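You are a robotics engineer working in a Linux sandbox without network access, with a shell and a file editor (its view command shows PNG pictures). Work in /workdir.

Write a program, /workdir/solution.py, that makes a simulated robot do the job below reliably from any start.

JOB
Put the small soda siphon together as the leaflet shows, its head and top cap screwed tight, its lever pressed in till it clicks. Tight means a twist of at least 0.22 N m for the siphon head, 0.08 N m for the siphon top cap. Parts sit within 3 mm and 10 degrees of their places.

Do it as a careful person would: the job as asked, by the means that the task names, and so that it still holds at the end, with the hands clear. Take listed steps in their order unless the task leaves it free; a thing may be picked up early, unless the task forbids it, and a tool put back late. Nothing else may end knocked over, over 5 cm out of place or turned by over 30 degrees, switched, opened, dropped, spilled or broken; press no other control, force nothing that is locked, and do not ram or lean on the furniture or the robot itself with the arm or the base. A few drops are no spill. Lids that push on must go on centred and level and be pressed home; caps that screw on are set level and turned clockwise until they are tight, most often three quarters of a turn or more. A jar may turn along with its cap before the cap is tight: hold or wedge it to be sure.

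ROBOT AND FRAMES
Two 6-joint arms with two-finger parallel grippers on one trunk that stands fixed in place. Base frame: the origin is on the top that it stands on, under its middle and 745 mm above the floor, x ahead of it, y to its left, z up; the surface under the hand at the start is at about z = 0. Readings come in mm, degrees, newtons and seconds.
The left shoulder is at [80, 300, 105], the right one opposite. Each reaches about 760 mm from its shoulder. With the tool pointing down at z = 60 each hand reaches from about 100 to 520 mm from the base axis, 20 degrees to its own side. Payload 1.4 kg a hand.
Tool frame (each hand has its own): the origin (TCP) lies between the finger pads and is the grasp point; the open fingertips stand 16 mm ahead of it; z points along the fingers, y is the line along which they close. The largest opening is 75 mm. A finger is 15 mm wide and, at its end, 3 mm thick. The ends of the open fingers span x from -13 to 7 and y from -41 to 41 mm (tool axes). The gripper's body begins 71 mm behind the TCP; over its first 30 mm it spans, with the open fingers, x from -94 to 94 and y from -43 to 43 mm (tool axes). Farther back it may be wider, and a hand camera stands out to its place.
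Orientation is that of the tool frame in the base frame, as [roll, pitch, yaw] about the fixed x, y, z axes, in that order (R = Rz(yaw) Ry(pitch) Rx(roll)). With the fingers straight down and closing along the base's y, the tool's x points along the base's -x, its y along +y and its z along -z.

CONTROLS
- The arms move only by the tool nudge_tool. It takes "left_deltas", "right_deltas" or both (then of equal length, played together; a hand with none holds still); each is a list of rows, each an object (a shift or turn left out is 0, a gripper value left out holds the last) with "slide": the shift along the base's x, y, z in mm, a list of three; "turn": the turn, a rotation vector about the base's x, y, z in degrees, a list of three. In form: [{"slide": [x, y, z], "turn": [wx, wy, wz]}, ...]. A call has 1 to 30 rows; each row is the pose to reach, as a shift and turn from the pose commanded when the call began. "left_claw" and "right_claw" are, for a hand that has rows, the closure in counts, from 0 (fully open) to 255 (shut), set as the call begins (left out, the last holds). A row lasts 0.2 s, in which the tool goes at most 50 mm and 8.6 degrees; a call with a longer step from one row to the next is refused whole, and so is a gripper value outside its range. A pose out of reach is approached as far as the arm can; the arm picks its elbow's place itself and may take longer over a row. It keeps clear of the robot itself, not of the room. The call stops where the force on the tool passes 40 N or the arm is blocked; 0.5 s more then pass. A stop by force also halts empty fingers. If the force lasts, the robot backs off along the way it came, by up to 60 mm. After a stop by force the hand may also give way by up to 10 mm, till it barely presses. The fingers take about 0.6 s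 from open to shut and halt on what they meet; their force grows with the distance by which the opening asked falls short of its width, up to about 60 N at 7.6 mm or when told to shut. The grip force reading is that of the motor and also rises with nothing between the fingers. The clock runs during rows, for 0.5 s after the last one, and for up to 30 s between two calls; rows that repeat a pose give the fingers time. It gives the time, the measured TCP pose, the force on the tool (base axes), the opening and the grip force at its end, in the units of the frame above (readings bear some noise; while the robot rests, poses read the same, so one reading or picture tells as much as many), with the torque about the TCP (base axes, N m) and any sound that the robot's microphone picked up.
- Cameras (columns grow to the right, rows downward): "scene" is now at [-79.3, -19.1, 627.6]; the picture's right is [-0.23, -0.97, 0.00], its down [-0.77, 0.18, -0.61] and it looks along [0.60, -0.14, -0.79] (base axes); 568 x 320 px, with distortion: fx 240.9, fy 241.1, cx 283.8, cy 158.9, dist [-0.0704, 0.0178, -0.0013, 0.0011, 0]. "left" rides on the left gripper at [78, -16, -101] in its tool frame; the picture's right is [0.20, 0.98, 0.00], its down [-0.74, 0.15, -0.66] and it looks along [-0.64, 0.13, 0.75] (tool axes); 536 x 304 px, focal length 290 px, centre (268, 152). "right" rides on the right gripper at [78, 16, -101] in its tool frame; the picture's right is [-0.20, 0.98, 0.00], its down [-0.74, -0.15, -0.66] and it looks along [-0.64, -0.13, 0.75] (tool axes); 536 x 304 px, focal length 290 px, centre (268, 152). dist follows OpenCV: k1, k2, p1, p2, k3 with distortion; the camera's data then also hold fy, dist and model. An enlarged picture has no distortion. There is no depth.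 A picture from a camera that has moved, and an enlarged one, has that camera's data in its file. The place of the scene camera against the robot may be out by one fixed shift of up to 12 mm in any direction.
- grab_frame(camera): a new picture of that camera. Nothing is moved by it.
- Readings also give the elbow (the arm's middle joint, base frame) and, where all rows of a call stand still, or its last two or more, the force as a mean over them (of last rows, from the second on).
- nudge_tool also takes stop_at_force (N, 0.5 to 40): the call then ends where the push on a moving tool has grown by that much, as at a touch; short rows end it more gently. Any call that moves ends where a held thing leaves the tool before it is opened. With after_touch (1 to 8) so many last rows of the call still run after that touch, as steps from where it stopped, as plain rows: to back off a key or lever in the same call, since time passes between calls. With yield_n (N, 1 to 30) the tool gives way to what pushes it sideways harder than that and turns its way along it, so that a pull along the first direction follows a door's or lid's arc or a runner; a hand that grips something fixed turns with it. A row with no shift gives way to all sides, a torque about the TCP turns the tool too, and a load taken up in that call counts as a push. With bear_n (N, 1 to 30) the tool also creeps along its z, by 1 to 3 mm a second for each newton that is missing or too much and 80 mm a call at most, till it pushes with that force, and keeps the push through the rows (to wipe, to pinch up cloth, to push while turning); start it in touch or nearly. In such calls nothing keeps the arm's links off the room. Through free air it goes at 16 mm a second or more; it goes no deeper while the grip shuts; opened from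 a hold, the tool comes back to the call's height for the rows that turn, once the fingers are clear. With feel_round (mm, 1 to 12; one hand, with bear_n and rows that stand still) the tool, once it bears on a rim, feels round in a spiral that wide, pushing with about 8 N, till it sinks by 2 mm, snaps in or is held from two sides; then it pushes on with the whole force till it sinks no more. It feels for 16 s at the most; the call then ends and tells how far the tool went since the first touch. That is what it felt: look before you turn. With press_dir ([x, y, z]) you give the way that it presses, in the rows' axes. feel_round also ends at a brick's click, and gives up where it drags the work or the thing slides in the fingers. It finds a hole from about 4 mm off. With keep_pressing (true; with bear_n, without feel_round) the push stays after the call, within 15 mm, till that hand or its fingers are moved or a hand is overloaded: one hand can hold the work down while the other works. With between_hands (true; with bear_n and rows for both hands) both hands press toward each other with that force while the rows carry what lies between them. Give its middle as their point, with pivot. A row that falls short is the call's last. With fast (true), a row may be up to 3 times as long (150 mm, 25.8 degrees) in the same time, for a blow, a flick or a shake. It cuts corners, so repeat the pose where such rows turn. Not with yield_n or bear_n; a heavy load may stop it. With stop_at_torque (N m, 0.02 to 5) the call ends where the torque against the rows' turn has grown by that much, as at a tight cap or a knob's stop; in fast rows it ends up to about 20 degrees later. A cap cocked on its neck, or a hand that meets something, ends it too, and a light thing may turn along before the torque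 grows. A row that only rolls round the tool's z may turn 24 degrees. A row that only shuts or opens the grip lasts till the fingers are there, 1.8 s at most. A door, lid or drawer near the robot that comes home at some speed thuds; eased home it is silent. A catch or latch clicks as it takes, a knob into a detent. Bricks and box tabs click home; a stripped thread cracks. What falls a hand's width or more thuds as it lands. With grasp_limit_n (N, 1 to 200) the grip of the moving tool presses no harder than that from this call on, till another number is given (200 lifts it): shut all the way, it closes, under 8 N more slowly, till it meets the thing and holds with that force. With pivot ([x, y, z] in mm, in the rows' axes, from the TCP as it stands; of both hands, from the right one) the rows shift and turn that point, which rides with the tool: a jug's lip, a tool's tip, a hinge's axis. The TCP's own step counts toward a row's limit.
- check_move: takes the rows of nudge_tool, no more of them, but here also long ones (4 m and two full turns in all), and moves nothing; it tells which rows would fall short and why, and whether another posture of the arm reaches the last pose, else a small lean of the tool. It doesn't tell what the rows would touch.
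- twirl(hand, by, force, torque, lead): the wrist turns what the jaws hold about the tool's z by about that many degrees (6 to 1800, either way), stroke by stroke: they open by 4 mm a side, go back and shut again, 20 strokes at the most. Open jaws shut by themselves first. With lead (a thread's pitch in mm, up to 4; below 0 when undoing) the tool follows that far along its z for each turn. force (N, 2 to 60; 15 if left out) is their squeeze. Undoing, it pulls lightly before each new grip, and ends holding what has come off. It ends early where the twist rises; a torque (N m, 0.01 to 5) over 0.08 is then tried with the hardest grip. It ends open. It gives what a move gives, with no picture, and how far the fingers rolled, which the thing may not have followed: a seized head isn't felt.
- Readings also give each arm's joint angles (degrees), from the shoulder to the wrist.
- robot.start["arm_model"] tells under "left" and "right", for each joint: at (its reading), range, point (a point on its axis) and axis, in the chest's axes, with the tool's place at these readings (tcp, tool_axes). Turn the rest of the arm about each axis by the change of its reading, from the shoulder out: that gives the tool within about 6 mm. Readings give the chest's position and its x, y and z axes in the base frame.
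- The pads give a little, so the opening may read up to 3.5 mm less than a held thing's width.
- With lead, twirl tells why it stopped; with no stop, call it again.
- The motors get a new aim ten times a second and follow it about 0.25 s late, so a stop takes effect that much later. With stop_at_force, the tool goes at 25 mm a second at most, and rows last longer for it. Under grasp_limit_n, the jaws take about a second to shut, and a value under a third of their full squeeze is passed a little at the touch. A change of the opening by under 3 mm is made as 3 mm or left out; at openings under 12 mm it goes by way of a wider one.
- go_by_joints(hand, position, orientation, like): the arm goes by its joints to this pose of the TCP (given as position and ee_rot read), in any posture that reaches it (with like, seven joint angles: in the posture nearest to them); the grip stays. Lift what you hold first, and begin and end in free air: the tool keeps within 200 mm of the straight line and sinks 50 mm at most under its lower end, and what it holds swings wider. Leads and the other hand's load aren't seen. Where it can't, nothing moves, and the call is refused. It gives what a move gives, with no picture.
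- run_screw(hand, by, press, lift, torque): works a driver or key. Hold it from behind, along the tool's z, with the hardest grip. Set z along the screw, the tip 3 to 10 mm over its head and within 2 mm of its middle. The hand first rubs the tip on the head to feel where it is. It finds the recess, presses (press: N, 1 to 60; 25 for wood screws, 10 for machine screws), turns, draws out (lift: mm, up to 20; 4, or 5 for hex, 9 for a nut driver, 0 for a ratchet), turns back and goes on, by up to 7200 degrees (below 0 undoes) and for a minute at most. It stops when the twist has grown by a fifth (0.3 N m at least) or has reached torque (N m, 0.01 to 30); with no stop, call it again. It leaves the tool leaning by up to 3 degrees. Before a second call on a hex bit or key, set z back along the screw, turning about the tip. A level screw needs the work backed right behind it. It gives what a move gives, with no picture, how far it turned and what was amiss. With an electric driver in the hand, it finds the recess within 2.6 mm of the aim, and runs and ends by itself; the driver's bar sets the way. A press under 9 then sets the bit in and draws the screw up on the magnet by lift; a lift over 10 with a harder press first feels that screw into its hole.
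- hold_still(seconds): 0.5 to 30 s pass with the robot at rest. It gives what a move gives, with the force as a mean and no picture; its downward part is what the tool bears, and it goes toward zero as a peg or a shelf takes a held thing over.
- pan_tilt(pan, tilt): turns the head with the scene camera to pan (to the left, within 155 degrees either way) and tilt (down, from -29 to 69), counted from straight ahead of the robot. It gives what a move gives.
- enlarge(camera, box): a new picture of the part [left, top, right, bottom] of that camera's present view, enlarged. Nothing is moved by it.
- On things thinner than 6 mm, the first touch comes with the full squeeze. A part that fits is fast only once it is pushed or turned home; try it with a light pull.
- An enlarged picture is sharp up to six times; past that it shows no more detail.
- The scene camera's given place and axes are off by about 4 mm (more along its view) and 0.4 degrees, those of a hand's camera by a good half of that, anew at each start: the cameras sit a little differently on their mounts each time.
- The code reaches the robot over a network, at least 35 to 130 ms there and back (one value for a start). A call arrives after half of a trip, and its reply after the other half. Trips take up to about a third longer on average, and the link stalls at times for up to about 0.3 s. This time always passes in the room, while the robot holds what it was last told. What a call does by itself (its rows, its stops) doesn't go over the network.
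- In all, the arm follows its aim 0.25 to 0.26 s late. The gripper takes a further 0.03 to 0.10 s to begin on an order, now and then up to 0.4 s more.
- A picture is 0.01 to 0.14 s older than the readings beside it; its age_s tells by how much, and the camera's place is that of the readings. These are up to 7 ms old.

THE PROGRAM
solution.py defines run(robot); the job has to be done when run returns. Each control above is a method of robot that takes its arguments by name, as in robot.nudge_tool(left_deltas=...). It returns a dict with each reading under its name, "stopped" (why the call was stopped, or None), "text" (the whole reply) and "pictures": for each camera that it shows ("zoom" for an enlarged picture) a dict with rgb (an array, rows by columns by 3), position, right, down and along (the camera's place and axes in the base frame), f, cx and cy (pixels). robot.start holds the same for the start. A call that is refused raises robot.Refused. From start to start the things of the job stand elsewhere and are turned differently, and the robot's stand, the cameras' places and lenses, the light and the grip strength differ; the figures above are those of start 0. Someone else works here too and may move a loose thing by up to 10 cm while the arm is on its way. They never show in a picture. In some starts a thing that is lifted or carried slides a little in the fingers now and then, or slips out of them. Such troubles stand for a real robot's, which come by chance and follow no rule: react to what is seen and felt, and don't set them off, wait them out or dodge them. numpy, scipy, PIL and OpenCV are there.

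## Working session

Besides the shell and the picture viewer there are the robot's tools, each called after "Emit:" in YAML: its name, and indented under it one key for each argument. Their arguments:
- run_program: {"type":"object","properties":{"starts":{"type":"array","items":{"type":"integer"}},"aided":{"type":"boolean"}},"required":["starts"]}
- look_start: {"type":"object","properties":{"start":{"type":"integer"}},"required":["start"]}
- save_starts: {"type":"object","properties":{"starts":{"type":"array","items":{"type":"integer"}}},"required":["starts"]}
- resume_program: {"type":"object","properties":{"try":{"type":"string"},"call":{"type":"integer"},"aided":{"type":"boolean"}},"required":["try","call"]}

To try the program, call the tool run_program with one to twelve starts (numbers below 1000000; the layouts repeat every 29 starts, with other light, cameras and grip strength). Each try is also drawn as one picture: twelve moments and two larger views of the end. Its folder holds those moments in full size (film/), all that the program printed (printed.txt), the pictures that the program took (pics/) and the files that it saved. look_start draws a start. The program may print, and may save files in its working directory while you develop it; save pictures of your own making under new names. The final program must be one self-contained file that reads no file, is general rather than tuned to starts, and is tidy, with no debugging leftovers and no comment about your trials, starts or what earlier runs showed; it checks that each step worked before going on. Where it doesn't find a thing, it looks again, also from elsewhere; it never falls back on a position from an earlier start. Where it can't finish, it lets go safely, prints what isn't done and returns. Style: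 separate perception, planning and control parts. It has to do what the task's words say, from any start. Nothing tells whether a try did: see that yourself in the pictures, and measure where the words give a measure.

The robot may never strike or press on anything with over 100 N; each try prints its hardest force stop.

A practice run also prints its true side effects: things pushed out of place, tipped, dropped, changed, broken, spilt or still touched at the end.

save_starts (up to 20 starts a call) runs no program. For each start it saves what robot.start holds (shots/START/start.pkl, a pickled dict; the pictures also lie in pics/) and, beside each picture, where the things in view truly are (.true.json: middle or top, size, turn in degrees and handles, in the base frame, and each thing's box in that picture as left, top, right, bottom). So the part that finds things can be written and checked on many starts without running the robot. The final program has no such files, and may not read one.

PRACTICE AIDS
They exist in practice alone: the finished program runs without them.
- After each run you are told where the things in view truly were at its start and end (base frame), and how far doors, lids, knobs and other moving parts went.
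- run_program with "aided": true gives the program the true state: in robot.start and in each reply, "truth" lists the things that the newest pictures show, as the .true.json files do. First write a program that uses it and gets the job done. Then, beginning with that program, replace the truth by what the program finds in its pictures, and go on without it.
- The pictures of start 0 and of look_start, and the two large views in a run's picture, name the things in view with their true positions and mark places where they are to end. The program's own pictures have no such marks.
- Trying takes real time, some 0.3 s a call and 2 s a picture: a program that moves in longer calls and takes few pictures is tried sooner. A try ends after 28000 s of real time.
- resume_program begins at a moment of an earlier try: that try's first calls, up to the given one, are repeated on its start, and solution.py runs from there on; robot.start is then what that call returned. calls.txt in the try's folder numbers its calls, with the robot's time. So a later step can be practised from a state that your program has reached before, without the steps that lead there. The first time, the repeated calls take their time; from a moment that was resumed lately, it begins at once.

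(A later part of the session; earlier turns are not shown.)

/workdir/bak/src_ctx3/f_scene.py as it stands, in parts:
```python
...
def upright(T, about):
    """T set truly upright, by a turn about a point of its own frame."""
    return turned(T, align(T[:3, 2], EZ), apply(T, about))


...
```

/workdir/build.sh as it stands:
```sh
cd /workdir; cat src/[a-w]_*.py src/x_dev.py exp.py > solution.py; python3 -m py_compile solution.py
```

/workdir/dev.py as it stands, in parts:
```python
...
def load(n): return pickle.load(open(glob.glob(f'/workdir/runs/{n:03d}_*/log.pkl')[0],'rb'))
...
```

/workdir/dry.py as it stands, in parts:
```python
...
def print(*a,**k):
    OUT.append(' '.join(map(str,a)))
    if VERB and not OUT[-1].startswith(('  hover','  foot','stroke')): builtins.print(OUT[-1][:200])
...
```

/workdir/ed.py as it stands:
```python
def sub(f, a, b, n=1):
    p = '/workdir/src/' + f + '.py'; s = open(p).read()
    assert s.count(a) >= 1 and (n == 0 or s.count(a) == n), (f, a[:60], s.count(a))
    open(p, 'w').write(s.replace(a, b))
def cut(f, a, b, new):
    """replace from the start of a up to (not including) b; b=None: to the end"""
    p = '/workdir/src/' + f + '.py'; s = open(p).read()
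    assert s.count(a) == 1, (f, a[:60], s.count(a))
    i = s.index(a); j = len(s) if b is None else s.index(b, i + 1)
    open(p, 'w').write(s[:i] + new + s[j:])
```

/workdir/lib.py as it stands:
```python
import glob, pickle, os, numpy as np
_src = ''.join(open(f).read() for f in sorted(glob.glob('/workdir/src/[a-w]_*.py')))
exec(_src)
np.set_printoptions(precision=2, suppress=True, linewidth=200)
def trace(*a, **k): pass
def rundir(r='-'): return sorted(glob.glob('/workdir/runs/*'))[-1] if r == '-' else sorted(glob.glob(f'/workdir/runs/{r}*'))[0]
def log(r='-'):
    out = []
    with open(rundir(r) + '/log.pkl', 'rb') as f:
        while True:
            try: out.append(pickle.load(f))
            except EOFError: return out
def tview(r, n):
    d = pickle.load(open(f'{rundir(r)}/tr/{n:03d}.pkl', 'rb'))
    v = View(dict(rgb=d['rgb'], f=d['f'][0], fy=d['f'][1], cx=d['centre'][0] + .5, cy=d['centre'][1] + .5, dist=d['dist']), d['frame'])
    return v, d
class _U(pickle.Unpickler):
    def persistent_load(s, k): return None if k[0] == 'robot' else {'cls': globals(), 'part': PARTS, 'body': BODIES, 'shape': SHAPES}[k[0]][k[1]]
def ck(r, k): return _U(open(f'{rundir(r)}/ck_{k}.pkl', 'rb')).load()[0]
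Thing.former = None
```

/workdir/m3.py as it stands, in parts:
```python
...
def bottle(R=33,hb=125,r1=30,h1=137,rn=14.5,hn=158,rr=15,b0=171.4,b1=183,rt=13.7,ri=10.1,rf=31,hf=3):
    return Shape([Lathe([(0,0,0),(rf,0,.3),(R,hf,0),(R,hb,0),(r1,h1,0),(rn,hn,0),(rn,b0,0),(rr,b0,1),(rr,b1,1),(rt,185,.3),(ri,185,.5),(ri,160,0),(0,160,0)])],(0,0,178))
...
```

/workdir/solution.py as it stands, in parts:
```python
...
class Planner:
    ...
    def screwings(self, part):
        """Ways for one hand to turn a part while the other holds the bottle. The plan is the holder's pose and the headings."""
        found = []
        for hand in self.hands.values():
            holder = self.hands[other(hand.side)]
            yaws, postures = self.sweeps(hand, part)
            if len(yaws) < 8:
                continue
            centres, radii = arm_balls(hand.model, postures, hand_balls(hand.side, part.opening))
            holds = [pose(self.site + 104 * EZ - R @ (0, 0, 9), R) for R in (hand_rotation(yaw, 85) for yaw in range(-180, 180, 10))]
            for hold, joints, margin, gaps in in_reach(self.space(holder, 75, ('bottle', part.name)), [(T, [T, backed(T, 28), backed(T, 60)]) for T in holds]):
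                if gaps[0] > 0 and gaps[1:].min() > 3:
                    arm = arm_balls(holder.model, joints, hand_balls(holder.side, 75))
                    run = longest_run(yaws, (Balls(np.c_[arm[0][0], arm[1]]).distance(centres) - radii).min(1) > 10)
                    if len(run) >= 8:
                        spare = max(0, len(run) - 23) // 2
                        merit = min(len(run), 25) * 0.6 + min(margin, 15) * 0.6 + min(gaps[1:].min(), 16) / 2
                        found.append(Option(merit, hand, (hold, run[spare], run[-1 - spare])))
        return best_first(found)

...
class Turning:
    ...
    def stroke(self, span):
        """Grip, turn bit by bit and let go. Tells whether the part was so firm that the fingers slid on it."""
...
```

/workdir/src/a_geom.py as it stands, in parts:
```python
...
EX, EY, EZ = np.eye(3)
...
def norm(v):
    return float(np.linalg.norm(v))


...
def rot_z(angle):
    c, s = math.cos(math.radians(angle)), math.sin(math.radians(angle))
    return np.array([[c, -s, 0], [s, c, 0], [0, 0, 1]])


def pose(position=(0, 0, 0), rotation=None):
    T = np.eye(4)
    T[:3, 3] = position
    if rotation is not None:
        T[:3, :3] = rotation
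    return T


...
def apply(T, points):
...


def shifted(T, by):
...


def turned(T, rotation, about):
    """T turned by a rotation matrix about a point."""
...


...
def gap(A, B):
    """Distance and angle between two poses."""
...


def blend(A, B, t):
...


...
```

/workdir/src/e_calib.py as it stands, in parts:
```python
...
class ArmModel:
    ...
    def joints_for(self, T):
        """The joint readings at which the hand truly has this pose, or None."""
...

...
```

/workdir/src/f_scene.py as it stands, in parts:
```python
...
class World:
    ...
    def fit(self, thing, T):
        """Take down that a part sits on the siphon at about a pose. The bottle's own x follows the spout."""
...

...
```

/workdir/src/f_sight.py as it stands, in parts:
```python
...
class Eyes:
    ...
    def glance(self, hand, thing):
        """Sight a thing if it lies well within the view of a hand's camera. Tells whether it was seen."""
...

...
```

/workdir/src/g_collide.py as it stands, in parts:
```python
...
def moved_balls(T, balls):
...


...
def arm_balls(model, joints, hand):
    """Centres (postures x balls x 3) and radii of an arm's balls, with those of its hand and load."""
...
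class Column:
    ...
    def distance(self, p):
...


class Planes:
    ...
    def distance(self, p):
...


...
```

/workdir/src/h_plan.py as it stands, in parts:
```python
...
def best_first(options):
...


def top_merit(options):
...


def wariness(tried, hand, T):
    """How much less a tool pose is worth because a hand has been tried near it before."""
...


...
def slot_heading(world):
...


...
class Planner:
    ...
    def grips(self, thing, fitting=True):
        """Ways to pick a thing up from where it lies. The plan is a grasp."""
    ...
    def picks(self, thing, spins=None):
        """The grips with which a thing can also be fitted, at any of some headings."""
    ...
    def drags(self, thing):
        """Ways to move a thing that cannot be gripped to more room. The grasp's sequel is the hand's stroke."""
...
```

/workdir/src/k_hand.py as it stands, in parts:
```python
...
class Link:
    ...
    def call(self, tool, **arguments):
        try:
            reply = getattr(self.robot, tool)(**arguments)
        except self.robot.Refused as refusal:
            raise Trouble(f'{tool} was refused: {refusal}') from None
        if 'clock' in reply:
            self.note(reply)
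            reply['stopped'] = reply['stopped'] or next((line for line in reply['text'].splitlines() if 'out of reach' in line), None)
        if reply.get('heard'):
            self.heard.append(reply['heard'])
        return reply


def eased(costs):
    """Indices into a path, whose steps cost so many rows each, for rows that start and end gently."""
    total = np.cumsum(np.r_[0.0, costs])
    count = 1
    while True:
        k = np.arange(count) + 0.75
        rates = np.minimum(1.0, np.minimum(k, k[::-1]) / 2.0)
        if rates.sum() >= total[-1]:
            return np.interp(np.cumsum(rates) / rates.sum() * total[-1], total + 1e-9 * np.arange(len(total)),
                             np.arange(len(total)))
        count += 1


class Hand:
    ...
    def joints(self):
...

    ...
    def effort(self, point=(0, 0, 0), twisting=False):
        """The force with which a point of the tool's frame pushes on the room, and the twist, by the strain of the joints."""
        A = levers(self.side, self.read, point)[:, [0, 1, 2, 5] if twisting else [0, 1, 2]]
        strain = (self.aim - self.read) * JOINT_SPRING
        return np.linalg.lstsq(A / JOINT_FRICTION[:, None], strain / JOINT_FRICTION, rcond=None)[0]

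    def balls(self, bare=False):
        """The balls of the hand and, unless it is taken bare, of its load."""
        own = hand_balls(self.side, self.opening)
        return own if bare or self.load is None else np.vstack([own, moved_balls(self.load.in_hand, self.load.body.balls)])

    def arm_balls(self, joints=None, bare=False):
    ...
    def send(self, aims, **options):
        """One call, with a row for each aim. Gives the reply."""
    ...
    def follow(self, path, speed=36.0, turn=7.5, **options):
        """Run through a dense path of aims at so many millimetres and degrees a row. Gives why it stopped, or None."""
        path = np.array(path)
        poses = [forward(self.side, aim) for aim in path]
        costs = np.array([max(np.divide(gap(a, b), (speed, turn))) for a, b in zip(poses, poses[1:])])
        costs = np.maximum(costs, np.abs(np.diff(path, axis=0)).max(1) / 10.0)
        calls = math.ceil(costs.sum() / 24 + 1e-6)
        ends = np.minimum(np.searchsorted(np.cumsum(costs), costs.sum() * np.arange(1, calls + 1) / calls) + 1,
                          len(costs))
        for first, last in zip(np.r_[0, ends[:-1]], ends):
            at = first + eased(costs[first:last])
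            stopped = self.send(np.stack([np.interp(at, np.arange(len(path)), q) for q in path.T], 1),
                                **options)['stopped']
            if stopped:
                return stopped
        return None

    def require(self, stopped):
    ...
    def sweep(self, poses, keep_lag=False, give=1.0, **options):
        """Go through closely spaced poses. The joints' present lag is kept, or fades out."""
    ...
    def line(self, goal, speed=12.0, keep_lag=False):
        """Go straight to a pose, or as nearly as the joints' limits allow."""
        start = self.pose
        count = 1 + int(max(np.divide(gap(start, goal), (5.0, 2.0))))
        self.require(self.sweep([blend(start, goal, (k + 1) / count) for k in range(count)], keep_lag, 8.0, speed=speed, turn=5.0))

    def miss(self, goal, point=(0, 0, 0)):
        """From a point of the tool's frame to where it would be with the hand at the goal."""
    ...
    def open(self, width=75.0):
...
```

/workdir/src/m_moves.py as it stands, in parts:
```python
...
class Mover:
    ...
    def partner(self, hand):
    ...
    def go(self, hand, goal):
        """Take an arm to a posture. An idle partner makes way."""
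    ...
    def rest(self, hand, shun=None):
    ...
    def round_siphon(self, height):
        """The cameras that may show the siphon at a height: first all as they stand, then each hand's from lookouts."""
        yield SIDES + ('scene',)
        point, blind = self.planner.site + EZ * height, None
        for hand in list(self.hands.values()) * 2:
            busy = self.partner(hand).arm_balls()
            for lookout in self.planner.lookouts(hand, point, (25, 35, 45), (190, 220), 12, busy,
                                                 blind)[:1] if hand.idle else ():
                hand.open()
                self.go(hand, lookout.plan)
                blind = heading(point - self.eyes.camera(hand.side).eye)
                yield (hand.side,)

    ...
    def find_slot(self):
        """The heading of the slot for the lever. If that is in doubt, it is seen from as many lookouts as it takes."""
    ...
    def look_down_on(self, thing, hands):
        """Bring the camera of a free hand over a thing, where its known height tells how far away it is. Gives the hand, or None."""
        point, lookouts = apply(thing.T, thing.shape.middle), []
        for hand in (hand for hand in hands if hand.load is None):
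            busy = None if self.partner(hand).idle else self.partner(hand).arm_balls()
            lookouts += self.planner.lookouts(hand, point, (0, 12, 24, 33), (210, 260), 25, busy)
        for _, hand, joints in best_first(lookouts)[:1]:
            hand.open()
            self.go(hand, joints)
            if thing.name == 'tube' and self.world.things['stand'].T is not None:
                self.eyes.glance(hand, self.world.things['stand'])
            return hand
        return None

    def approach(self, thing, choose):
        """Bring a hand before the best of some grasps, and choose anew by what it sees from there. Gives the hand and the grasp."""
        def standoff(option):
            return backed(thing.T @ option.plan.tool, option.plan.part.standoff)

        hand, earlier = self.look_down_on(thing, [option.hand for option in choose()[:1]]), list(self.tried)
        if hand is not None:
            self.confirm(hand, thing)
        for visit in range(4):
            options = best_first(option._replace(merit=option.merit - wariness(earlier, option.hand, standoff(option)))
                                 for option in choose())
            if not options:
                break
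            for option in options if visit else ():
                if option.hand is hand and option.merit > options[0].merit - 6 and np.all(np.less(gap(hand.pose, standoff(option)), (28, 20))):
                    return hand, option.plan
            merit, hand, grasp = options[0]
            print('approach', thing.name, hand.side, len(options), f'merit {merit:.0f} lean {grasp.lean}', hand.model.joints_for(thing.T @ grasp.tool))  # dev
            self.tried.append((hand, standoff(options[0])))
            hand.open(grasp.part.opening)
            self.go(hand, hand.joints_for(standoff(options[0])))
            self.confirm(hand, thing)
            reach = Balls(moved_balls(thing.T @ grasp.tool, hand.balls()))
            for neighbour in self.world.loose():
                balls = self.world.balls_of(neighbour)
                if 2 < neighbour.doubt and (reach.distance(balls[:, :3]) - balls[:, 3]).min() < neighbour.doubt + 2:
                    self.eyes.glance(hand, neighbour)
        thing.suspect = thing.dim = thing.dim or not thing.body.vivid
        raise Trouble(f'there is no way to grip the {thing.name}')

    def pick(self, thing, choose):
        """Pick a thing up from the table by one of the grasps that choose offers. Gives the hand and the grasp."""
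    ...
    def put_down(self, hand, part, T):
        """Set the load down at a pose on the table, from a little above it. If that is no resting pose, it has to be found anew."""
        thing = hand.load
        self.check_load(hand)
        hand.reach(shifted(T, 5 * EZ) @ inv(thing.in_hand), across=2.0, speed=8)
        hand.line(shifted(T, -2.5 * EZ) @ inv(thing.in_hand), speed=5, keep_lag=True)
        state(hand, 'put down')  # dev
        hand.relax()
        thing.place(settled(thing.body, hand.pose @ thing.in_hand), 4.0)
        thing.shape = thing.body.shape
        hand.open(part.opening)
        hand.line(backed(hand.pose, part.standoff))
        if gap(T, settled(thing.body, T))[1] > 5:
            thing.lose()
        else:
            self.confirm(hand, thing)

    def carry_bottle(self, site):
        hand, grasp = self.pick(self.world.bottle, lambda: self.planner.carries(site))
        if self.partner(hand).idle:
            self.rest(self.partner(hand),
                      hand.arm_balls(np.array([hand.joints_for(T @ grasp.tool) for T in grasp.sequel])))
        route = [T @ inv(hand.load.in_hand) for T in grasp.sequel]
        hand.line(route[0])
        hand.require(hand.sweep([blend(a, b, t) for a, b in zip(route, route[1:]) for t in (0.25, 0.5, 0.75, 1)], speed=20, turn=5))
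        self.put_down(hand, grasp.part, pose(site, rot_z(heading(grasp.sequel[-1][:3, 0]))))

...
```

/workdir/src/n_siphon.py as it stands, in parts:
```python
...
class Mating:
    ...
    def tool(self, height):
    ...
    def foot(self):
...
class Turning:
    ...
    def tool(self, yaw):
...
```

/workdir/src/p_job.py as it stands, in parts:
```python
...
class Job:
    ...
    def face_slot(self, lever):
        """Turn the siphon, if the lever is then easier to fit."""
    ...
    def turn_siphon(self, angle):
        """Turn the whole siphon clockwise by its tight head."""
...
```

```bash
cd /workdir && cat > e1.py <<'EOF'
from ed import *
f='k_hand'
sub(f, '''            reply['stopped'] = reply['stopped'] or next((line for line in reply['text'].splitlines() if 'out of reach' in line), None)
''', '''            shortfalls = (line for line in reply['text'].splitlines() if 'out of reach' in line)
            reply['stopped'] = reply['stopped'] or next(shortfalls, None)
''')
sub(f, '''            return np.interp(np.cumsum(rates) / rates.sum() * total[-1], total + 1e-9 * np.arange(len(total)),
                             np.arange(len(total)))
''', '''            indices = np.arange(len(total))
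            return np.interp(np.cumsum(rates) / rates.sum() * total[-1], total + 1e-9 * indices, indices)
''')
sub(f, '''        """The force with which a point of the tool's frame pushes on the room, and the twist, by the strain of the joints."""''',
'''        """The force with which a point of the tool pushes on the room, and the twist, by the strain of the joints."""''')
sub(f, '''        return own if bare or self.load is None else np.vstack([own, moved_balls(self.load.in_hand, self.load.body.balls)])
''', '''        if bare or self.load is None:
            return own
        return np.vstack([own, moved_balls(self.load.in_hand, self.load.body.balls)])
''')
sub(f, '''        ends = np.minimum(np.searchsorted(np.cumsum(costs), costs.sum() * np.arange(1, calls + 1) / calls) + 1,
                          len(costs))
''', '''        shares = costs.sum() * np.arange(1, calls + 1) / calls
        ends = np.minimum(np.searchsorted(np.cumsum(costs), shares) + 1, len(costs))
''')
sub(f, '''            stopped = self.send(np.stack([np.interp(at, np.arange(len(path)), q) for q in path.T], 1),
                                **options)['stopped']
''', '''            aims = np.stack([np.interp(at, np.arange(len(path)), q) for q in path.T], 1)
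            stopped = self.send(aims, **options)['stopped']
''')
sub(f, '''        self.require(self.sweep([blend(start, goal, (k + 1) / count) for k in range(count)], keep_lag, 8.0, speed=speed, turn=5.0))
''', '''        poses = [blend(start, goal, (k + 1) / count) for k in range(count)]
        self.require(self.sweep(poses, keep_lag, 8.0, speed=speed, turn=5.0))
''')
f='m_moves'
sub(f, '''            busy = self.partner(hand).arm_balls()
            for lookout in self.planner.lookouts(hand, point, (25, 35, 45), (190, 220), 12, busy,
                                                 blind)[:1] if hand.idle else ():
                hand.open()
                self.go(hand, lookout.plan)
''', '''            busy = self.partner(hand).arm_balls()
            lookouts = hand.idle and self.planner.lookouts(hand, point, (25, 35, 45), (190, 220), 12, busy, blind)
            if lookouts:
                hand.open()
                self.go(hand, lookouts[0].plan)
''')
sub(f, '''        """Bring the camera of a free hand over a thing, where its known height tells how far away it is. Gives the hand, or None."""''',
'''        """Bring a free hand's camera over a thing, where its known height tells its distance. Gives the hand or None."""''')
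sub(f, '''        """Bring a hand before the best of some grasps, and choose anew by what it sees from there. Gives the hand and the grasp."""''',
'''        """Bring a hand before the best of some grasps, and choose anew by what it sees there. Gives hand and grasp."""''')
sub(f, '''                if option.hand is hand and option.merit > options[0].merit - 6 and np.all(np.less(gap(hand.pose, standoff(option)), (28, 20))):
''', '''                good = option.hand is hand and option.merit > options[0].merit - 6
                if good and np.all(np.less(gap(hand.pose, standoff(option)), (28, 20))):
''')
sub(f, '''        """Set the load down at a pose on the table, from a little above it. If that is no resting pose, it has to be found anew."""''',
'''        """Set the load down at a pose on the table just below. If that is no resting pose, it has to be found anew."""''')
sub(f, '''            self.rest(self.partner(hand),
                      hand.arm_balls(np.array([hand.joints_for(T @ grasp.tool) for T in grasp.sequel])))
''', '''            postures = np.array([hand.joints_for(T @ grasp.tool) for T in grasp.sequel])
            self.rest(self.partner(hand), hand.arm_balls(postures))
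''')
sub(f, '''        hand.require(hand.sweep([blend(a, b, t) for a, b in zip(route, route[1:]) for t in (0.25, 0.5, 0.75, 1)], speed=20, turn=5))
''', '''        poses = [blend(a, b, t) for a, b in zip(route, route[1:]) for t in (0.25, 0.5, 0.75, 1)]
        hand.require(hand.sweep(poses, speed=20, turn=5))
''')
EOF
python3 e1.py && cat src/n_siphon.py
```

```text
# =====================================================================================
# Control: putting a part into the siphon, and screwing it down
# =====================================================================================

class Mating:
    """A held part on its way into the siphon. Heights are those of its foot; the bias is how far it hangs from where it is reckoned."""

    def __init__(self, mover, hand, spin):
        self.mover, self.eyes, self.bottle = mover, mover.eyes, mover.world.bottle
        self.hand, self.watcher, self.thing, self.part = hand, mover.partner(hand), hand.load, hand.load.part
        self.spin = spin
        self.top = self.part.gates[0] + 14
        steep = unit(apply(inv(self.thing.in_hand), self.eyes.mounts[hand.side][:3, 3]))[2] > 0.8
        self.cameras = (self.watcher.side,
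                        'scene') if steep or self.part.name == 'tube' else (hand.side, self.watcher.side, 'scene')
        self.bias, self.offset, self.height, self.lag = np.zeros(3), np.zeros(3), self.top, np.zeros(6)

    def pose_at(self, height):
        return pose(self.bottle.T[:3, 3] + height * EZ, rot_z(self.spin))

    def tool(self, height):
        return shifted(self.pose_at(height), self.offset - self.bias) @ inv(self.thing.in_hand)

    @property
    def held(self):
        return shifted(self.hand.pose @ self.thing.in_hand, self.bias)

    @property
    def foot(self):
        return self.held[:3, 3] - self.bottle.T[:3, 3]

    @property
    def mouth(self):
        return self.pose_at(self.part.gates[0])[:3, 3]

    def present(self):
        """Bring the part over the siphon, and the other hand's camera to where it sees both from the side."""
        mover, eyes, hand = self.mover, self.eyes, self.hand
        mover.go(hand, hand.joints_for(self.tool(self.top)))
        mover.check_load(hand)
        cameras = [name for name in self.cameras if name != self.watcher.side and eyes.commands(name, self.mouth)]
        seen = hand.side in cameras and eyes.sight(hand, self.bottle)
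        if not (self.post_watcher(*cameras[:1]) and eyes.sight(self.watcher, self.bottle) or seen):
            self.bottle.suspect = True
            raise Trouble('the bottle is not where it was')

    def post_watcher(self, camera=None):
        """Take the other hand to a lookout across the view of a camera. Tells whether there is one."""
        watcher, blind = self.watcher, camera and heading(self.mouth - self.eyes.camera(camera).eye)
        for lookout in self.mover.planner.posts(self.hand, self.part, self.tool(self.part.release), blind)[:3]:
            watcher.open()
            if self.mover.drive(watcher, lookout.plan):
                return True
        return False

    def views(self, gate, reach):
        """Views of the part over a gate. If the cameras as they stand are not enough, the watcher goes round."""
        for name in self.cameras:
            yield self.eyes.over_siphon(name, self.thing, self.held, gate, reach)
        if self.post_watcher(self.watcher.side):
            yield self.eyes.over_siphon(self.watcher.side, self.thing, self.held, gate, reach)

    def measure(self, gate, reach):
        """See from two sides how the part truly hangs over a gate. Tells whether that worked."""
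        T = self.eyes.compare(self.thing, self.views(gate, reach), self.held, gate, reach)
        if T is None:
            return False
        held = self.hand.pose @ self.thing.in_hand
        turn = align(held[:3, 2], T[:3, 2]) if self.thing.body.round else T[:3, :3] @ held[:3, :3].T
        held = turned(held, turn, apply(held, self.part.grip))
        self.thing.in_hand, self.bias = inv(self.hand.pose) @ held, T[:3, 3] - held[:3, 3]
        print('  foot', self.foot, 'bias', self.bias)  # dev
        return True

    def sink(self, height, speed=6.0):
        """Straight down or up, allowing for the lag of the joints."""
        hand = self.hand
        path = [hand.joints_for(self.tool(z))
                for z in np.linspace(self.height, height, 2 + int(abs(height - self.height) / 4))]
        self.height = height
        hand.require(hand.follow([hand.aim] + [q + hand.lead(q) + self.lag for q in path[1:]], speed))

    def hover(self, height, across):
        """Come down to a height in free air, again and again till the joints' lag in sinking is learnt."""
        for attempt in range(8):
            self.sink(height + 8)
            self.sink(height)
            miss = self.foot - self.offset - height * EZ
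            settled = norm(miss[:2]) < across * max(1.0, attempt / 4) and abs(miss[2]) < 1.8
            self.lag += (0.25 if settled else 0.6) * np.clip(self.hand.joints_for(self.tool(height)) - self.hand.joints,
                                                             -1.0, 1.0)
            if settled:
                break
        print('  hover', attempt, self.foot)  # dev

    def descend(self, height, leeway):
        """Sink till the foot is at a height, pushing no more than gently. Tells whether it got about there."""
        self.sink(height)
        if self.foot[2] > height + 1.0:
            self.sink(height - min(self.foot[2] - height, 3.0))
        state(self.hand, f'descend {height} foot {self.foot}')  # dev
        return self.foot[2] < height + leeway

    def insert(self):
        """Take the part down through its gates, to where it is let go."""
        gates = self.part.gates
        try:
            self.hover(gates[0] + 7, 3.0)
            if not (self.measure(gates[0], 4.0) or self.measure(gates[0], 10.0)):
                raise Trouble(f'the {self.part.name} cannot be seen over the siphon')
            for gate, below in zip(gates, [gate + 4 for gate in gates[1:]] + [self.part.release]):
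                self.pass_gate(gate, below)
            if self.part.name == 'lever':
                self.press_home()
        except Exception:
            self.bottle.oriented = False
            self.hand.exert(self.part.weight, apply(self.thing.in_hand, self.thing.body.centre))
            self.height = self.foot[2]
            self.sink(self.top)
            raise

    def pass_gate(self, gate, below):
        """Line the part up over a gate and peck till it is through. Later rounds try a little to each side."""
        for attempt in range(6):
            self.offset = np.zeros(3)
            for _ in range(3):
                self.hover(gate + 3, 1.2)
                before = self.bias
                if not self.measure(gate, 3.0) or norm((self.bias - before)[:2]) < 1.2:
                    break
            self.offset = 0.8 * (attempt > 1) * direction(90 * attempt)
            for _ in range(3):
                self.hover(gate + 3, 0.6)
                if self.peck(gate, below):
                    return
                self.bottle.landmark = None
        raise Trouble(f'the {self.part.name} does not go in')

    def peck(self, gate, below):
        """Sink through a gate to a height below it, stage by stage. Tells whether the part got in."""
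        for depth in [depth for depth in (5, 15, 30, 55, 85, 120) if depth < gate - below - 2] + [gate - below]:
            if not self.descend(gate - depth, np.clip(depth / 5, 2, 12)):
                if depth > 10:
                    raise Trouble(f'the {self.part.name} sticks on its way down')
                return False
        return True

    def press_home(self):
        """Push ever harder till there is a click."""
        link = self.mover.link
        link.heard = []
        for force in range(6, 32, 3):
            self.hand.exert(-force, self.part.depth)
            self.sink(self.part.seat)
            state(self.hand, f'press {force} foot {self.foot}')  # dev
            if link.heard:
                break
        self.hand.exert()
        self.sink(self.part.seat)
        if not link.heard:
            raise Trouble(f'the {self.part.name} does not click')

    def let_go(self):
        """Open the hand and draw it back."""
        hand = self.hand
        T = pose(self.mover.planner.site + EZ * self.part.berth, rot_z(heading(self.held[:3, 0])))
        hand.relax()
        hand.open(self.part.opening)
        self.thing.shape, self.bottle.landmark = self.thing.body.shape, None
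        self.mover.world.fit(self.thing, T)
        hand.line(backed(hand.pose, 35))


class Turning:
    """A hand that turns a part on the siphon clockwise, in strokes from a first heading to a last one.
    With a holder on the bottle that screws the part down; without one, the whole siphon turns."""

    def __init__(self, mover, hand, part, first, last, holder=None):
        self.mover, self.world, self.hand, self.part, self.holder = mover, mover.world, hand, part, holder
        self.first, self.last, self.yaw = first, last, last

    @property
    def height(self):
        return self.world.fitted[self.part.name][2, 3]

    @property
    def twist(self):
        """The twist between the two hands: the mean of three rough readings."""
        return (self.hand.torque[2] - self.hand.effort(twisting=True)[3] - self.holder.torque[2]) / 3

    def tool(self, yaw):
        return self.mover.planner.turning_pose(self.part, self.height, yaw)

    def __enter__(self):
        hand, partner = self.hand, self.mover.partner(self.hand)
        hand.open(self.part.opening)
        if partner.idle:
            self.mover.rest(partner, hand.arm_balls(np.array([hand.joints_for(self.tool(yaw)) for yaw in np.linspace(self.first, self.last, 5)])))
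        self.mover.go(hand, hand.joints_for(backed(self.tool(self.last), 35)))
        self.mover.confirm(hand, self.world.bottle)
        if self.holder:
            self.mover.take_hold(self.holder)
        hand.line(self.tool(self.last))
        return self

    def __exit__(self, *_):
        self.hand.relax()
        self.hand.open(self.part.opening)
        self.hand.line(backed(self.hand.pose, 35))

    def wind_back(self):
        hand = self.hand
        hand.require(hand.sweep([self.tool(yaw) for yaw in np.linspace(self.yaw, self.first, 2 + int((self.first - self.yaw) / 3))]))
        self.yaw = self.first

    def stroke(self, span):
        """Grip, turn bit by bit and let go. Tells whether the part was so firm that the fingers slid on it."""
        hand, part, bottle = self.hand, self.part, self.world.bottle
        hand.reach(self.tool(self.first), part.depth, across=1.0, rise=1.5)
        if abs(hand.close(part.squeeze) - part.width + 1.5) > 2.7:
            raise Trouble(f'the grip on the {part.name} failed')
        start, centre, firm = hand.pose, apply(hand.pose, part.depth), False
        drop = min(part.pitch / 360, max(0.0, self.height - part.seat) / span) if self.holder else 0.0
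        bottle.landmark, bottle.oriented = None, bottle.oriented and part.name != 'head'
        hand.exert(-1.5, part.depth)
        twists = []  # dev
        stops = span * np.array((0, 0.4, 0.52, 0.64, 1) if self.holder else (0, 1))
        for begin, end in zip(stops, stops[1:]):
            turns = np.linspace(begin, end, 2 + int((end - begin) / 2))[1:]
            hand.require(hand.sweep([shifted(turned(start, rot_z(-turn), centre), -EZ * drop * turn) for turn in turns], turn=5.0))
            firm = self.holder is not None and self.twist > part.firm
            if self.holder: twists.append((self.twist, hand.torque[2], -hand.effort(twisting=True)[3], -self.holder.torque[2]))  # dev
            if firm:
                break
        turn = -rotvec(hand.pose[:3, :3] @ start[:3, :3].T)[2]
        print(f'stroke {part.name} h {self.height:.1f} turn {turn:.0f}', np.array(twists).ravel(), f'w {hand.opening}', bottle.T[:2, 3])  # dev
        hand.relax()
        hand.open(part.opening)
        self.yaw = self.first - turn
        self.world.fitted[part.name] = shifted(self.world.fitted[part.name], -EZ * drop * turn)
        if part.name == 'head' and not firm:
            bottle.T = bottle.T @ pose(rotation=rot_z(-turn))
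        if self.holder:
            self.mover.follow_hold(self.holder)
        return firm

    def tighten(self):
        """Screw on till the fingers have slid in three strokes running. Tells whether it came to that."""
        span, firm = self.first - self.last, 0
        for _ in range(5 + math.ceil(360 / span * (1.2 + (self.height - self.part.seat) / self.part.pitch))):
            self.wind_back()
            firm = firm + 1 if self.stroke(span) else 0
            if firm == 3:
                return True
        return False
```

```bash
cd /workdir && cat src/p_job.py
```

```text
# =====================================================================================
# The job
# =====================================================================================

Step = collections.namedtuple('Step', 'title work')


class Job:
    """The steps of the leaflet. Each starts from what is known of the table, so that it can be tried again."""

    TRIES = 12

    def __init__(self, robot):
        self.mover = Mover(robot)
        self.link, self.world, self.hands = self.mover.link, self.mover.world, self.mover.hands
        self.eyes, self.planner, self.survey = self.mover.eyes, self.mover.planner, Survey(self.mover.eyes)
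        self.steps = [Step('look at the table', self.prepare),
                      Step('stand the bottle between the arms', self.site_bottle)]
        for name in ORDER:
            self.steps.append(self.fitting(name))
            if PARTS[name].pitch:
                self.steps.append(Step(f'screw the {name} tight', functools.partial(self.screw, PARTS[name])))
        self.steps.append(Step('take the hands clear', self.clear))

    def fitting(self, name):
        return Step(f'put the {name} in place', functools.partial(self.fit, self.world.things[name]))

    def run(self):
        troubles, tried, upset = collections.Counter(), collections.defaultdict(list), False
        while self.steps and troubles[self.steps[0].title] < self.TRIES:
            title, work = self.steps[0]
            self.mover.tried = tried[title]
            if not upset: checkpoint(self, title)  # dev
            try:
                if upset:
                    self.recover()
                work()
                self.steps.pop(0)
                upset = False
            except Exception as trouble:
                if not isinstance(trouble, Trouble): import traceback; print(traceback.format_exc())  # dev
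                print(f'Trouble: {trouble}')
                troubles[title] += 1
                upset = True
        if self.steps:
                self.clear()
        print('Not done: ' + '; '.join(step.title for step in self.steps)
              if self.steps else 'The siphon is put together.')

    @contextlib.contextmanager
    def risking(self, names):
        """If the work at the siphon goes wrong meanwhile, go back to make sure of some parts that sit loose there."""
        try:
            yield
        except Exception:
            self.steps[:0] = map(self.fitting, names)
            raise

    # ---- finding things

    def missing(self):
        held = [hand.load for hand in self.hands.values()]
        return [thing for thing in self.world.things.values() if thing.T is None and thing.name not in self.world.fitted
                and thing not in held]

    def prepare(self):
        self.world.ground.learn(self.eyes.camera('scene'))
        for hand in self.hands.values():
            self.mover.rise(hand)
            if not self.eyes.measure_mount(hand):
                self.eyes.measure_mount(hand)
        for hand in self.hands.values():
            hand.travel([hand.joints, FOLDED])
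        self.link.call('pan_tilt', pan=0, tilt=55)
        self.world.ground.learn(self.eyes.picture('scene'))
        self.survey.find('scene', self.missing(), closely=True)
        for hand in self.hands.values():
            self.take_bearings(hand)
            self.mover.rest(hand)
        self.hunt(list(self.world.things.values()))

    def take_bearings(self, hand):
        """Learn where a hand truly is, by looking at standing things from two sides and from a safe distance."""
        marks = [thing for thing in self.world.loose() if thing.standing and thing.name not in ('tube', 'spring')]
        blind, looks = None, 0
        for least, thing in itertools.product((45, 35), marks):
            point = apply(thing.T, thing.shape.middle)
            for lookout in self.planner.lookouts(hand, point, (10, 25, 40), (270, 330), 25 if looks else least,
                                                 blind=blind)[:1]:
                self.mover.go(hand, lookout.plan)
                if self.eyes.sight(hand, thing):
                    blind, looks = heading(point - self.eyes.camera(hand.side).eye), looks + 1
                    near = sorted(marks, key=lambda mark: norm(mark.centre - hand.pose[:3, 3]))
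                    list(itertools.islice((mark for mark in near if mark is not thing and self.eyes.glance(hand, mark)), 2))
            if looks == 2:
                return
        if not looks:
            raise Trouble(f'the {hand.side} hand cannot take its bearings')

    def viewpoints(self):
        """Cameras to search with, each brought into place when its turn comes, and whether to search closely."""
        coverage = Coverage(self.survey)
        for camera in ('scene',) + SIDES:
            yield camera, False
        coverage.discount('scene')
        for hand in self.hands.values():
            self.mover.rest(hand)
        yield 'scene', True
        coverage.discount('scene')
        postures = [(hand.side, joints) for hand in self.hands.values() if hand.load is None
                    for joints in self.planner.vantages(hand)]
        for side, joints in itertools.islice(iter(lambda: coverage.best_view(postures), None), 16):
            coverage.discount(side, joints)
            self.hands[side].open()
            with contextlib.suppress(Trouble):
                self.mover.go(self.hands[side], joints)
            yield side, False

    def make_sure(self, thing):
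        """Take a close look at a thing that has been found only dimly. Tells whether its place is known after that."""
        hand = self.mover.look_down_on(thing, self.hands.values()) if thing.T is not None and thing.dim else None
        if hand is not None:
            if thing.tumbled:
                self.survey.find(hand.side, [thing])
            if not self.eyes.sight(hand, thing):
                thing.lose()
        return thing.T is not None

    def hunt(self, things):
        """Search for things from more and more places. Gives those that are still missing."""
        things = [thing for thing in things if not self.make_sure(thing)]
        for camera, closely in self.viewpoints() if things else ():
            self.survey.find(camera, things, closely)
            things = [thing for thing in things if not self.make_sure(thing)]
            if not things:
                break
        for thing in things:
            thing.decoys.clear()
        return things

    def check_table(self):
        """Find again whatever has gone from its place."""
        vanished = self.survey.vanished()
        gone = [thing for thing in self.world.loose() if thing.suspect or thing in vanished]
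        print('  gone', [thing.name for thing in gone])  # dev
        for thing in gone:
            thing.lose()
        self.hunt([thing for thing in self.missing() if thing in gone])

    def recover(self):
        for hand in self.hands.values():
            hand.relax(keep_weight=True)
            if hand.load is not None:
                with contextlib.suppress(Trouble):
                    self.mover.check_load(hand)
        self.check_table()

    def need(self, *things):
        for thing in self.hunt([thing for thing in self.missing() if thing in things]):
            raise Trouble(f'the {thing.name} cannot be found')

    def holder_of(self, thing):
        return next((hand for hand in self.hands.values() if hand.load is thing), None)

    # ---- the steps

    def site_bottle(self):
        bottle = self.world.bottle
        self.set_down_loads()
        self.need(bottle)
        site = self.planner.best_site()
        print('site', site, self.planner.site)  # dev
        if norm(site - self.planner.site) > 1:
            self.mover.carry_bottle(site)

    def set_down_loads(self):
        for hand in self.hands.values():
            if hand.load is not None:
                self.mover.lay_down(hand)

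    def fit(self, thing):
        self.need(self.world.bottle)
        if thing.name not in self.world.fitted:
            self.put_in(thing)
        self.check_seat(thing)

    def put_in(self, thing):
        if not self.planner.fittable(thing.part):
            self.site_bottle()
            raise Trouble(f'the bottle stood where the {thing.name} cannot be fitted')
        if not self.holder_of(thing):
            self.set_down_loads()
        self.need(thing)
        hand = self.holder_of(thing) or self.fetch(thing)
        self.check_table()
        self.need(self.world.bottle)
        matings = self.planner.matings(hand, thing.part, thing.in_hand,
                                       [self.mover.find_slot()] if thing.name == 'lever' else None)
        matings = best_first(option._replace(merit=option.merit - wariness(self.mover.tried, hand, option.plan[1]))
                             for option in matings)
        if top_merit(matings) < -2 or hand.attempts == 2:
            self.set_down_loads()
            self.mover.tried.clear()
            raise Trouble(f'the {thing.name} cannot be fitted as it is held')
        spin, tool = matings[0].plan
        self.mover.tried.append((hand, tool))
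        hand.attempts += 1
        mating = Mating(self.mover, hand, spin)
        mating.present()
        with self.risking([name for name in list(self.world.fitted)[-1:] if not PARTS[name].pitch]):
            mating.insert()
        mating.let_go()

    def check_seat(self, thing):
        """Make sure that a part has stayed where it was put: by seeing it there, or else by finding it nowhere else."""
        guess = self.world.bottle.T @ self.world.fitted[thing.name]
        T = self.mover.find_seated(thing, guess)
        print('seated', thing.name, None if T is None else (T[:3, 3] - guess[:3, 3], np.degrees(T[:2, 2])))  # dev
        if T is None:
            self.world.unfit(thing)
            if not self.hunt([thing]) and thing.dim:
                self.set_down_loads()
                self.hunt([thing])
            if thing.T is not None and not thing.dim:
                raise Trouble(f'the {thing.name} has fallen off the siphon')
            self.world.fit(thing, guess)
        elif T[2, 3] > thing.part.berth + 2.8:
            raise Trouble(f'the {thing.name} sits too high')
        elif thing.part.pitch:
            self.world.fit(thing, T)

    def fetch(self, thing):
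        """Pick a part up, after whatever it takes to make that possible. Gives the hand."""
        for _ in range(4):
            if not self.make_handy(thing):
                break
            self.mover.tried.clear()
            self.need(thing)
        if thing.name == 'lever':
            self.face_slot(thing)
        return self.mover.pick(thing, lambda: self.planner.picks(thing, [slot_heading(self.world)] if thing.name == 'lever' else None))[0]

    def make_handy(self, thing):
        """Move a part that lies badly for being picked and fitted. Tells whether it has been moved."""
        doubt, picks = 3 * len(self.mover.tried), self.planner.picks(thing)
        direct = top_merit(picks) - doubt
        if direct > 30:
            return False
        if max(direct - 10,
               top_merit(self.planner.grips(thing, fitting=False)) - doubt) < -12 and self.planner.drags(thing):
            self.mover.drag(thing)
            self.make_sure(thing)
        elif top_merit(self.planner.resettings(thing)) > direct + 45:
            self.mover.reset(thing)
        elif not picks:
            self.mover.turn_over(thing)
        else:
            return False
        return True

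    def face_slot(self, lever):
        """Turn the siphon, if the lever is then easier to fit."""
        slot, turns = self.mover.find_slot(), np.arange(0, 360, 10)
        merits = np.array([top_merit(self.planner.picks(lever, [slot - turn])) for turn in turns])
        steady = ndimage.minimum_filter1d(merits, 3, mode='wrap') - turns / 60
        print('lever merits', merits.round())  # dev
        if merits[0] < steady.max() - 4:
            self.turn_siphon(turns[np.argmax(steady)])
            self.mover.find_slot()

    def turn_siphon(self, angle):
        """Turn the whole siphon clockwise by its tight head."""
        head = PARTS['head']
        yaws, hand = max(((self.planner.sweeps(hand, head)[0], hand) for hand in self.hands.values()),
                         key=lambda way: len(way[0]))
        if len(yaws) < 6:
            raise Trouble('no hand can turn the siphon')
        spare = max(0, len(yaws) - 23) // 2
        goal = slot_heading(self.world) - angle
        with Turning(self.mover, hand, head, yaws[spare], yaws[-1 - spare]) as turning:
            for _ in range(10):
                turning.wind_back()
                self.mover.confirm(hand, self.world.bottle)
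                left = (slot_heading(self.world) - goal + 20) % 360 - 20
                if left < 5:
                    return
                turning.stroke(min(left, turning.first - turning.last))

    def screw(self, part):
        self.need(self.world.bottle)
        ways = self.planner.screwings(part)
        if not ways:
            self.site_bottle()
            raise Trouble(f'the bottle stood where the {part.name} cannot be screwed on')
        _, hand, (hold, first, last) = ways[0]
        holder, thing = self.mover.partner(hand), self.world.things[part.name]
        with self.risking([part.name]):
            with self.mover.holding(holder, hold), Turning(self.mover, hand, part, first, last, holder) as turning:
                firm = turning.tighten()
            if part.name == 'head':
                self.mover.find_slot()
            T = self.mover.find_seated(thing, self.world.bottle.T @ self.world.fitted[part.name])
            if T is None:
                raise Trouble(f'the {part.name} cannot be seen on the siphon')
        print('screwed', T[:3, 3], heading(T[:3, 0]))  # dev
        self.world.fit(thing, T)
        if not firm or T[2, 3] > part.seat + 2.2:
            raise Trouble(f'the {part.name} is not tight')
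        self.world.fit(thing, pose(rotation=T[:3, :3]))

    def clear(self):
        self.set_down_loads()
        for hand in self.hands.values():
            self.mover.rest(hand)


def run(robot):
    Job(robot).run()
```

```bash
cd /workdir && cat > e1.py <<'EOF'
from ed import *
f='n_siphon'
sub(f, '''    """A held part on its way into the siphon. Heights are those of its foot; the bias is how far it hangs from where it is reckoned."""''',
'''    """A held part on its way into the siphon. Heights are those of its foot.
    The bias is how far it truly hangs from where it is reckoned to be."""''')
sub(f, '''        self.cameras = (self.watcher.side,
                        'scene') if steep or self.part.name == 'tube' else (hand.side, self.watcher.side, 'scene')
''', '''        own = () if steep or self.part.name == 'tube' else (hand.side,)
        self.cameras = own + (self.watcher.side, 'scene')
''')
sub(f, '''        hand = self.hand
        path = [hand.joints_for(self.tool(z))
                for z in np.linspace(self.height, height, 2 + int(abs(height - self.height) / 4))]
''', '''        hand, heights = self.hand, np.linspace(self.height, height, 2 + int(abs(height - self.height) / 4))
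        path = [hand.joints_for(self.tool(z)) for z in heights]
''')
sub(f, '''            settled = norm(miss[:2]) < across * max(1.0, attempt / 4) and abs(miss[2]) < 1.8
            self.lag += (0.25 if settled else 0.6) * np.clip(self.hand.joints_for(self.tool(height)) - self.hand.joints,
                                                             -1.0, 1.0)
            if settled:
''', '''            there = norm(miss[:2]) < across * max(1.0, attempt / 4) and abs(miss[2]) < 1.8
            behind = np.clip(self.hand.joints_for(self.tool(height)) - self.hand.joints, -1.0, 1.0)
            self.lag += (0.25 if there else 0.6) * behind
            if there:
''')
sub(f, '''            self.mover.rest(partner, hand.arm_balls(np.array([hand.joints_for(self.tool(yaw)) for yaw in np.linspace(self.first, self.last, 5)])))
''', '''            postures = np.array([hand.joints_for(self.tool(yaw)) for yaw in np.linspace(self.first, self.last, 5)])
            self.mover.rest(partner, hand.arm_balls(postures))
''')
sub(f, '''        hand = self.hand
        hand.require(hand.sweep([self.tool(yaw) for yaw in np.linspace(self.yaw, self.first, 2 + int((self.first - self.yaw) / 3))]))
''', '''        yaws = np.linspace(self.yaw, self.first, 2 + int((self.first - self.yaw) / 3))
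        self.hand.require(self.hand.sweep([self.tool(yaw) for yaw in yaws]))
''')
sub(f, '''            hand.require(hand.sweep([shifted(turned(start, rot_z(-turn), centre), -EZ * drop * turn) for turn in turns], turn=5.0))
''', '''            poses = [shifted(turned(start, rot_z(-turn), centre), -EZ * drop * turn) for turn in turns]
            hand.require(hand.sweep(poses, turn=5.0))
''')
f='p_job'
sub(f, '''        print('Not done: ' + '; '.join(step.title for step in self.steps)
              if self.steps else 'The siphon is put together.')
''', '''            print('Not done: ' + '; '.join(step.title for step in self.steps))
        else:
            print('The siphon is put together.')
''')
sub(f, '''        return [thing for thing in self.world.things.values() if thing.T is None and thing.name not in self.world.fitted
                and thing not in held]
''', '''        return [thing for thing in self.world.things.values()
                if thing.T is None and thing.name not in self.world.fitted and thing not in held]
''')
sub(f, '''            point = apply(thing.T, thing.shape.middle)
            for lookout in self.planner.lookouts(hand, point, (10, 25, 40), (270, 330), 25 if looks else least,
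                                                 blind=blind)[:1]:
''', '''            point, room = apply(thing.T, thing.shape.middle), 25 if looks else least
            for lookout in self.planner.lookouts(hand, point, (10, 25, 40), (270, 330), room, blind=blind)[:1]:
''')
sub(f, '''                    near = sorted(marks, key=lambda mark: norm(mark.centre - hand.pose[:3, 3]))
                    list(itertools.islice((mark for mark in near if mark is not thing and self.eyes.glance(hand, mark)), 2))
''', '''                    self.glance_round(hand, [mark for mark in marks if mark is not thing])
''')
sub(f, '''    def viewpoints(self):''', '''    def glance_round(self, hand, marks):
        """Sight the two nearest of some things that a hand's camera shows."""
        seen = 0
        for mark in sorted(marks, key=lambda mark: norm(mark.centre - hand.pose[:3, 3])):
            if seen < 2 and self.eyes.glance(hand, mark):
                seen += 1

    def viewpoints(self):''')
sub(f, '''        matings = self.planner.matings(hand, thing.part, thing.in_hand,
                                       [self.mover.find_slot()] if thing.name == 'lever' else None)
        matings = best_first(option._replace(merit=option.merit - wariness(self.mover.tried, hand, option.plan[1]))
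                             for option in matings)
''', '''        spins = [self.mover.find_slot()] if thing.name == 'lever' else None
        matings = best_first(option._replace(merit=option.merit - wariness(self.mover.tried, hand, option.plan[1]))
                             for option in self.planner.matings(hand, thing.part, thing.in_hand, spins))
''')
sub(f, '''        if thing.name == 'lever':
            self.face_slot(thing)
        return self.mover.pick(thing, lambda: self.planner.picks(thing, [slot_heading(self.world)] if thing.name == 'lever' else None))[0]
''', '''        spins = [self.face_slot(thing)] if thing.name == 'lever' else None
        return self.mover.pick(thing, lambda: self.planner.picks(thing, spins))[0]
''')
sub(f, '''        """Turn the siphon, if the lever is then easier to fit."""''', '''        """Turn the siphon, if the lever is then easier to fit. Gives the heading of its slot."""''')
sub(f, '''            self.turn_siphon(turns[np.argmax(steady)])
            self.mover.find_slot()
''', '''            self.turn_siphon(turns[np.argmax(steady)])
        return self.mover.find_slot()
''')
sub(f, '''        if max(direct - 10,
               top_merit(self.planner.grips(thing, fitting=False)) - doubt) < -12 and self.planner.drags(thing):
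''', '''        shifting = top_merit(self.planner.grips(thing, fitting=False)) - doubt
        if max(direct - 10, shifting) < -12 and self.planner.drags(thing):
''')
EOF
python3 e1.py && awk 'length>120 && !/# dev$/ {print FILENAME":"FNR":"length":"$0}' src/[a-w]_*.py; cat dry.py | head -80
```

```text
src/e_calib.py:95:121:        """Learn from a fit of a standing thing. Gives its landmark: a new one if it moved, None if it is not upright."""
src/f_survey.py:178:124:        """Of some (side, posture), the one from which that hand's camera would show most; None if little is left to see."""
src/h_plan.py:389:121:        """Ways for a hand to turn a part as the other holds the bottle. The plan is that one's pose and two headings."""
src/m_moves.py:99:121:        """Bring a free hand's camera over a thing, where its known height tells its distance. Gives the hand or None."""
"""kinematic dry run on made-up layouts: python3 dry.py first last [v]"""
import os; os.environ['OMP_NUM_THREADS']='1'; os.environ['OPENBLAS_NUM_THREADS']='1'
import sys, time, builtins, traceback
exec(open('/workdir/lib.py').read())
LAY=pickle.load(open('/workdir/tmp/layouts.pkl','rb')); OUT=[]; VERB=len(sys.argv)>3
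def print(*a,**k):
    OUT.append(' '.join(map(str,a)))
    if VERB and not OUT[-1].startswith(('  hover','  foot','stroke')): builtins.print(OUT[-1][:200])
def state(*a): pass
_ti=Trouble.__init__
def _init(s,*a):
    _ti(s,*a)
    if VERB: builtins.print("   AT", [(f.name,f.lineno) for f in traceback.extract_stack()[2:-1]])
Trouble.__init__=_init
def checkpoint(job,title): print('=====',title)
def _send(self,aims,**o):
    self.aim=aims[-1]; self.link.poses[self.side]=forward(self.side,self.aim-self.lead(self.aim)); self.play=0
    if self.push[2]<-14: self.link.heard.append('snap')
    c=o.get(self.side+'_claw')
    if c is not None and c<255: self.link.readings[self.side+'_grip_width']=75*(1-c/255)
    self.link.calls+=1
    return {'stopped':None}
Hand.send=_send
def _close(self,force):
    l=sys._getframe(1).f_locals; part=l.get('part') or PARTS['bottle']
    self.claw=255; self.link.readings[self.side+'_grip_width']=part.width-1; return self.opening
Hand.close=_close
Link.call=lambda self,tool,**a: {'stopped':None}
def _sight(self,hand,thing,reach=None):
    cam=self.camera(hand.side); p=apply(thing.T,(self.world.siphon_shape() if thing is self.world.bottle else thing.shape).middle)
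    if not cam.holds(cam.project(p),-20): print('NOT IN VIEW',thing.name); return False
    thing.place(thing.T,1.0); thing.dim=thing.tumbled=False; return True
Eyes.sight=_sight; Eyes.inspect=lambda self,hand,reach=5: True
def _aligned(self,name,siphon,points,margin,covers=()):
    if not self.commands(name,apply(self.world.bottle.T,siphon.middle-4*EZ)): return None
    v=copy.copy(self.camera(name)); v.covers=[]; return v
Eyes.aligned=_aligned
def _compare(self,thing,views,guess,gate,reach):
    e=[]
    for v in filter(None,views):
        s=unit(guess[:3,3]-v.eye)
        if any(norm(cross(s,t))>0.5 for t in e): return guess
        e.append(s)
Eyes.compare=_compare
def _spout(self,cameras):
    if not any(self.commands(n,self.world.bottle.T[:3,3]+215*EZ) for n in cameras): return False
    b=self.world.bottle
    if 'plunger' not in self.world.fitted: b.T=pose(b.T[:3,3],rot_z(RNG.uniform(0,360)))
    b.oriented=True; return True
Eyes.find_spout=_spout
def _seated(self,thing,cameras,guess):
    for n in cameras:
        if self.over_siphon(n,thing,guess,min(thing.part.gates[-1],guess[2,3]+10) if thing.name!='tube' else 190,14) is not None: return guess
Eyes.seated=_seated
Turning.twist=property(lambda s: 1.0 if s.height<s.part.seat+0.3 else 0.0)
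Survey.vanished=lambda s: []
_lose=Thing.lose
def lose(self):
    if self.T is not None: self.truth=self.T
    _lose(self)
Thing.lose=lose
def _find(self,camera,things,closely=False):
    for t in things: t.place(t.truth if t.name=='tube' and t.truth[2,2]>0.98 else settled(t.body,t.truth),8.0); t.dim=t.tumbled
    return []
Survey.find=_find
for _n in ('drag','reset','turn_over','carry_bottle','lay_down'):
    def _w(f,_n=_n):
        def g(self,*a): print('ACT',_n,getattr(a[0],'name','')); return f(self,*a)
        return g
    setattr(Mover,_n,_w(getattr(Mover,_n)))
def scatter(seed):
    global RNG
    RNG=rng=np.random.default_rng(seed); keys=sorted(LAY); key=keys[seed%len(keys)]
    m=ck(LAY[key],1); w=m.world; m.link.calls=0
    if key==23: w.things['head'].T=shifted(w.things['head'].T,(np.array([-39,611,0])-w.things['head'].centre)*(1,1,0))
    P=np.array([t.centre[:2] for t in w.loose()]); placed=[]
    names=['stand','bottle','head','lever','cap','seal','plunger','spring']
    for n in names:
        t=w.things[n]
        for k in range(5000):
```

```bash
cd /workdir && cat > e1.py <<'EOF'
from ed import *
sub('e_calib', '''Gives its landmark: a new one if it moved, None if it is not upright."""''', '''Gives its landmark: a new one if it moved, None if not upright."""''')
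sub('f_survey', '''"""Of some (side, posture), the one from which that hand's camera would show most; None if little is left to see."""''',
'''"""Of some (side, posture), the one from which that hand's camera would show most; None if little is left."""''')
sub('h_plan', '''"""Ways for a hand to turn a part as the other holds the bottle. The plan is that one's pose and two headings."""''',
'''"""Ways for one hand to turn a part while the other holds the bottle.
        The plan is the holder's pose, and the first and last heading of a stroke."""''')
sub('m_moves', '''"""Bring a free hand's camera over a thing, where its known height tells its distance. Gives the hand or None."""''',
'''"""Bring a free hand's camera over a thing, whose known height then tells its distance.
        Gives the hand, or None."""''')
EOF
python3 e1.py && awk 'length>120 && !/# dev$/ {print FILENAME":"FNR":"length":"$0}' src/[a-w]_*.py; sh build.sh; python3 -m pyflakes solution.py 2>&1 | head; nproc; (for s in 0 4 8 12; do python3 dry.py $((s+500)) $((s+503)) > tmp/dry_$s.txt 2>&1 & done; wait); cat tmp/dry_*.txt | cut -c1-200 | tail -40
```

```text
python3.13: No module named pyflakes
2
500 24 ok 18s [] {} 
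501 25 ok 60s ['reset head', 'reset lever'] {} 
502 26 ok 19s [] {} 
503 28 ok 14s [] {} 
512 8 ok 16s [] {} 
513 9 ok 41s ['reset head'] {} 
514 10 ok 54s ['reset plunger'] {} 
515 11 ok 60s ['reset cap'] {} 
504 0 ok 48s ['reset head'] {} 
505 1 ok 45s ['reset lever'] {} 
506 2 ok 23s [] {} 
507 3 ok 57s ['reset plunger'] {} 
508 4 ok 15s [] {} 
509 5 ok 22s [] {} 
510 6 ok 59s ['reset lever'] {} 
511 7 ok 62s ['reset head'] {} 
```

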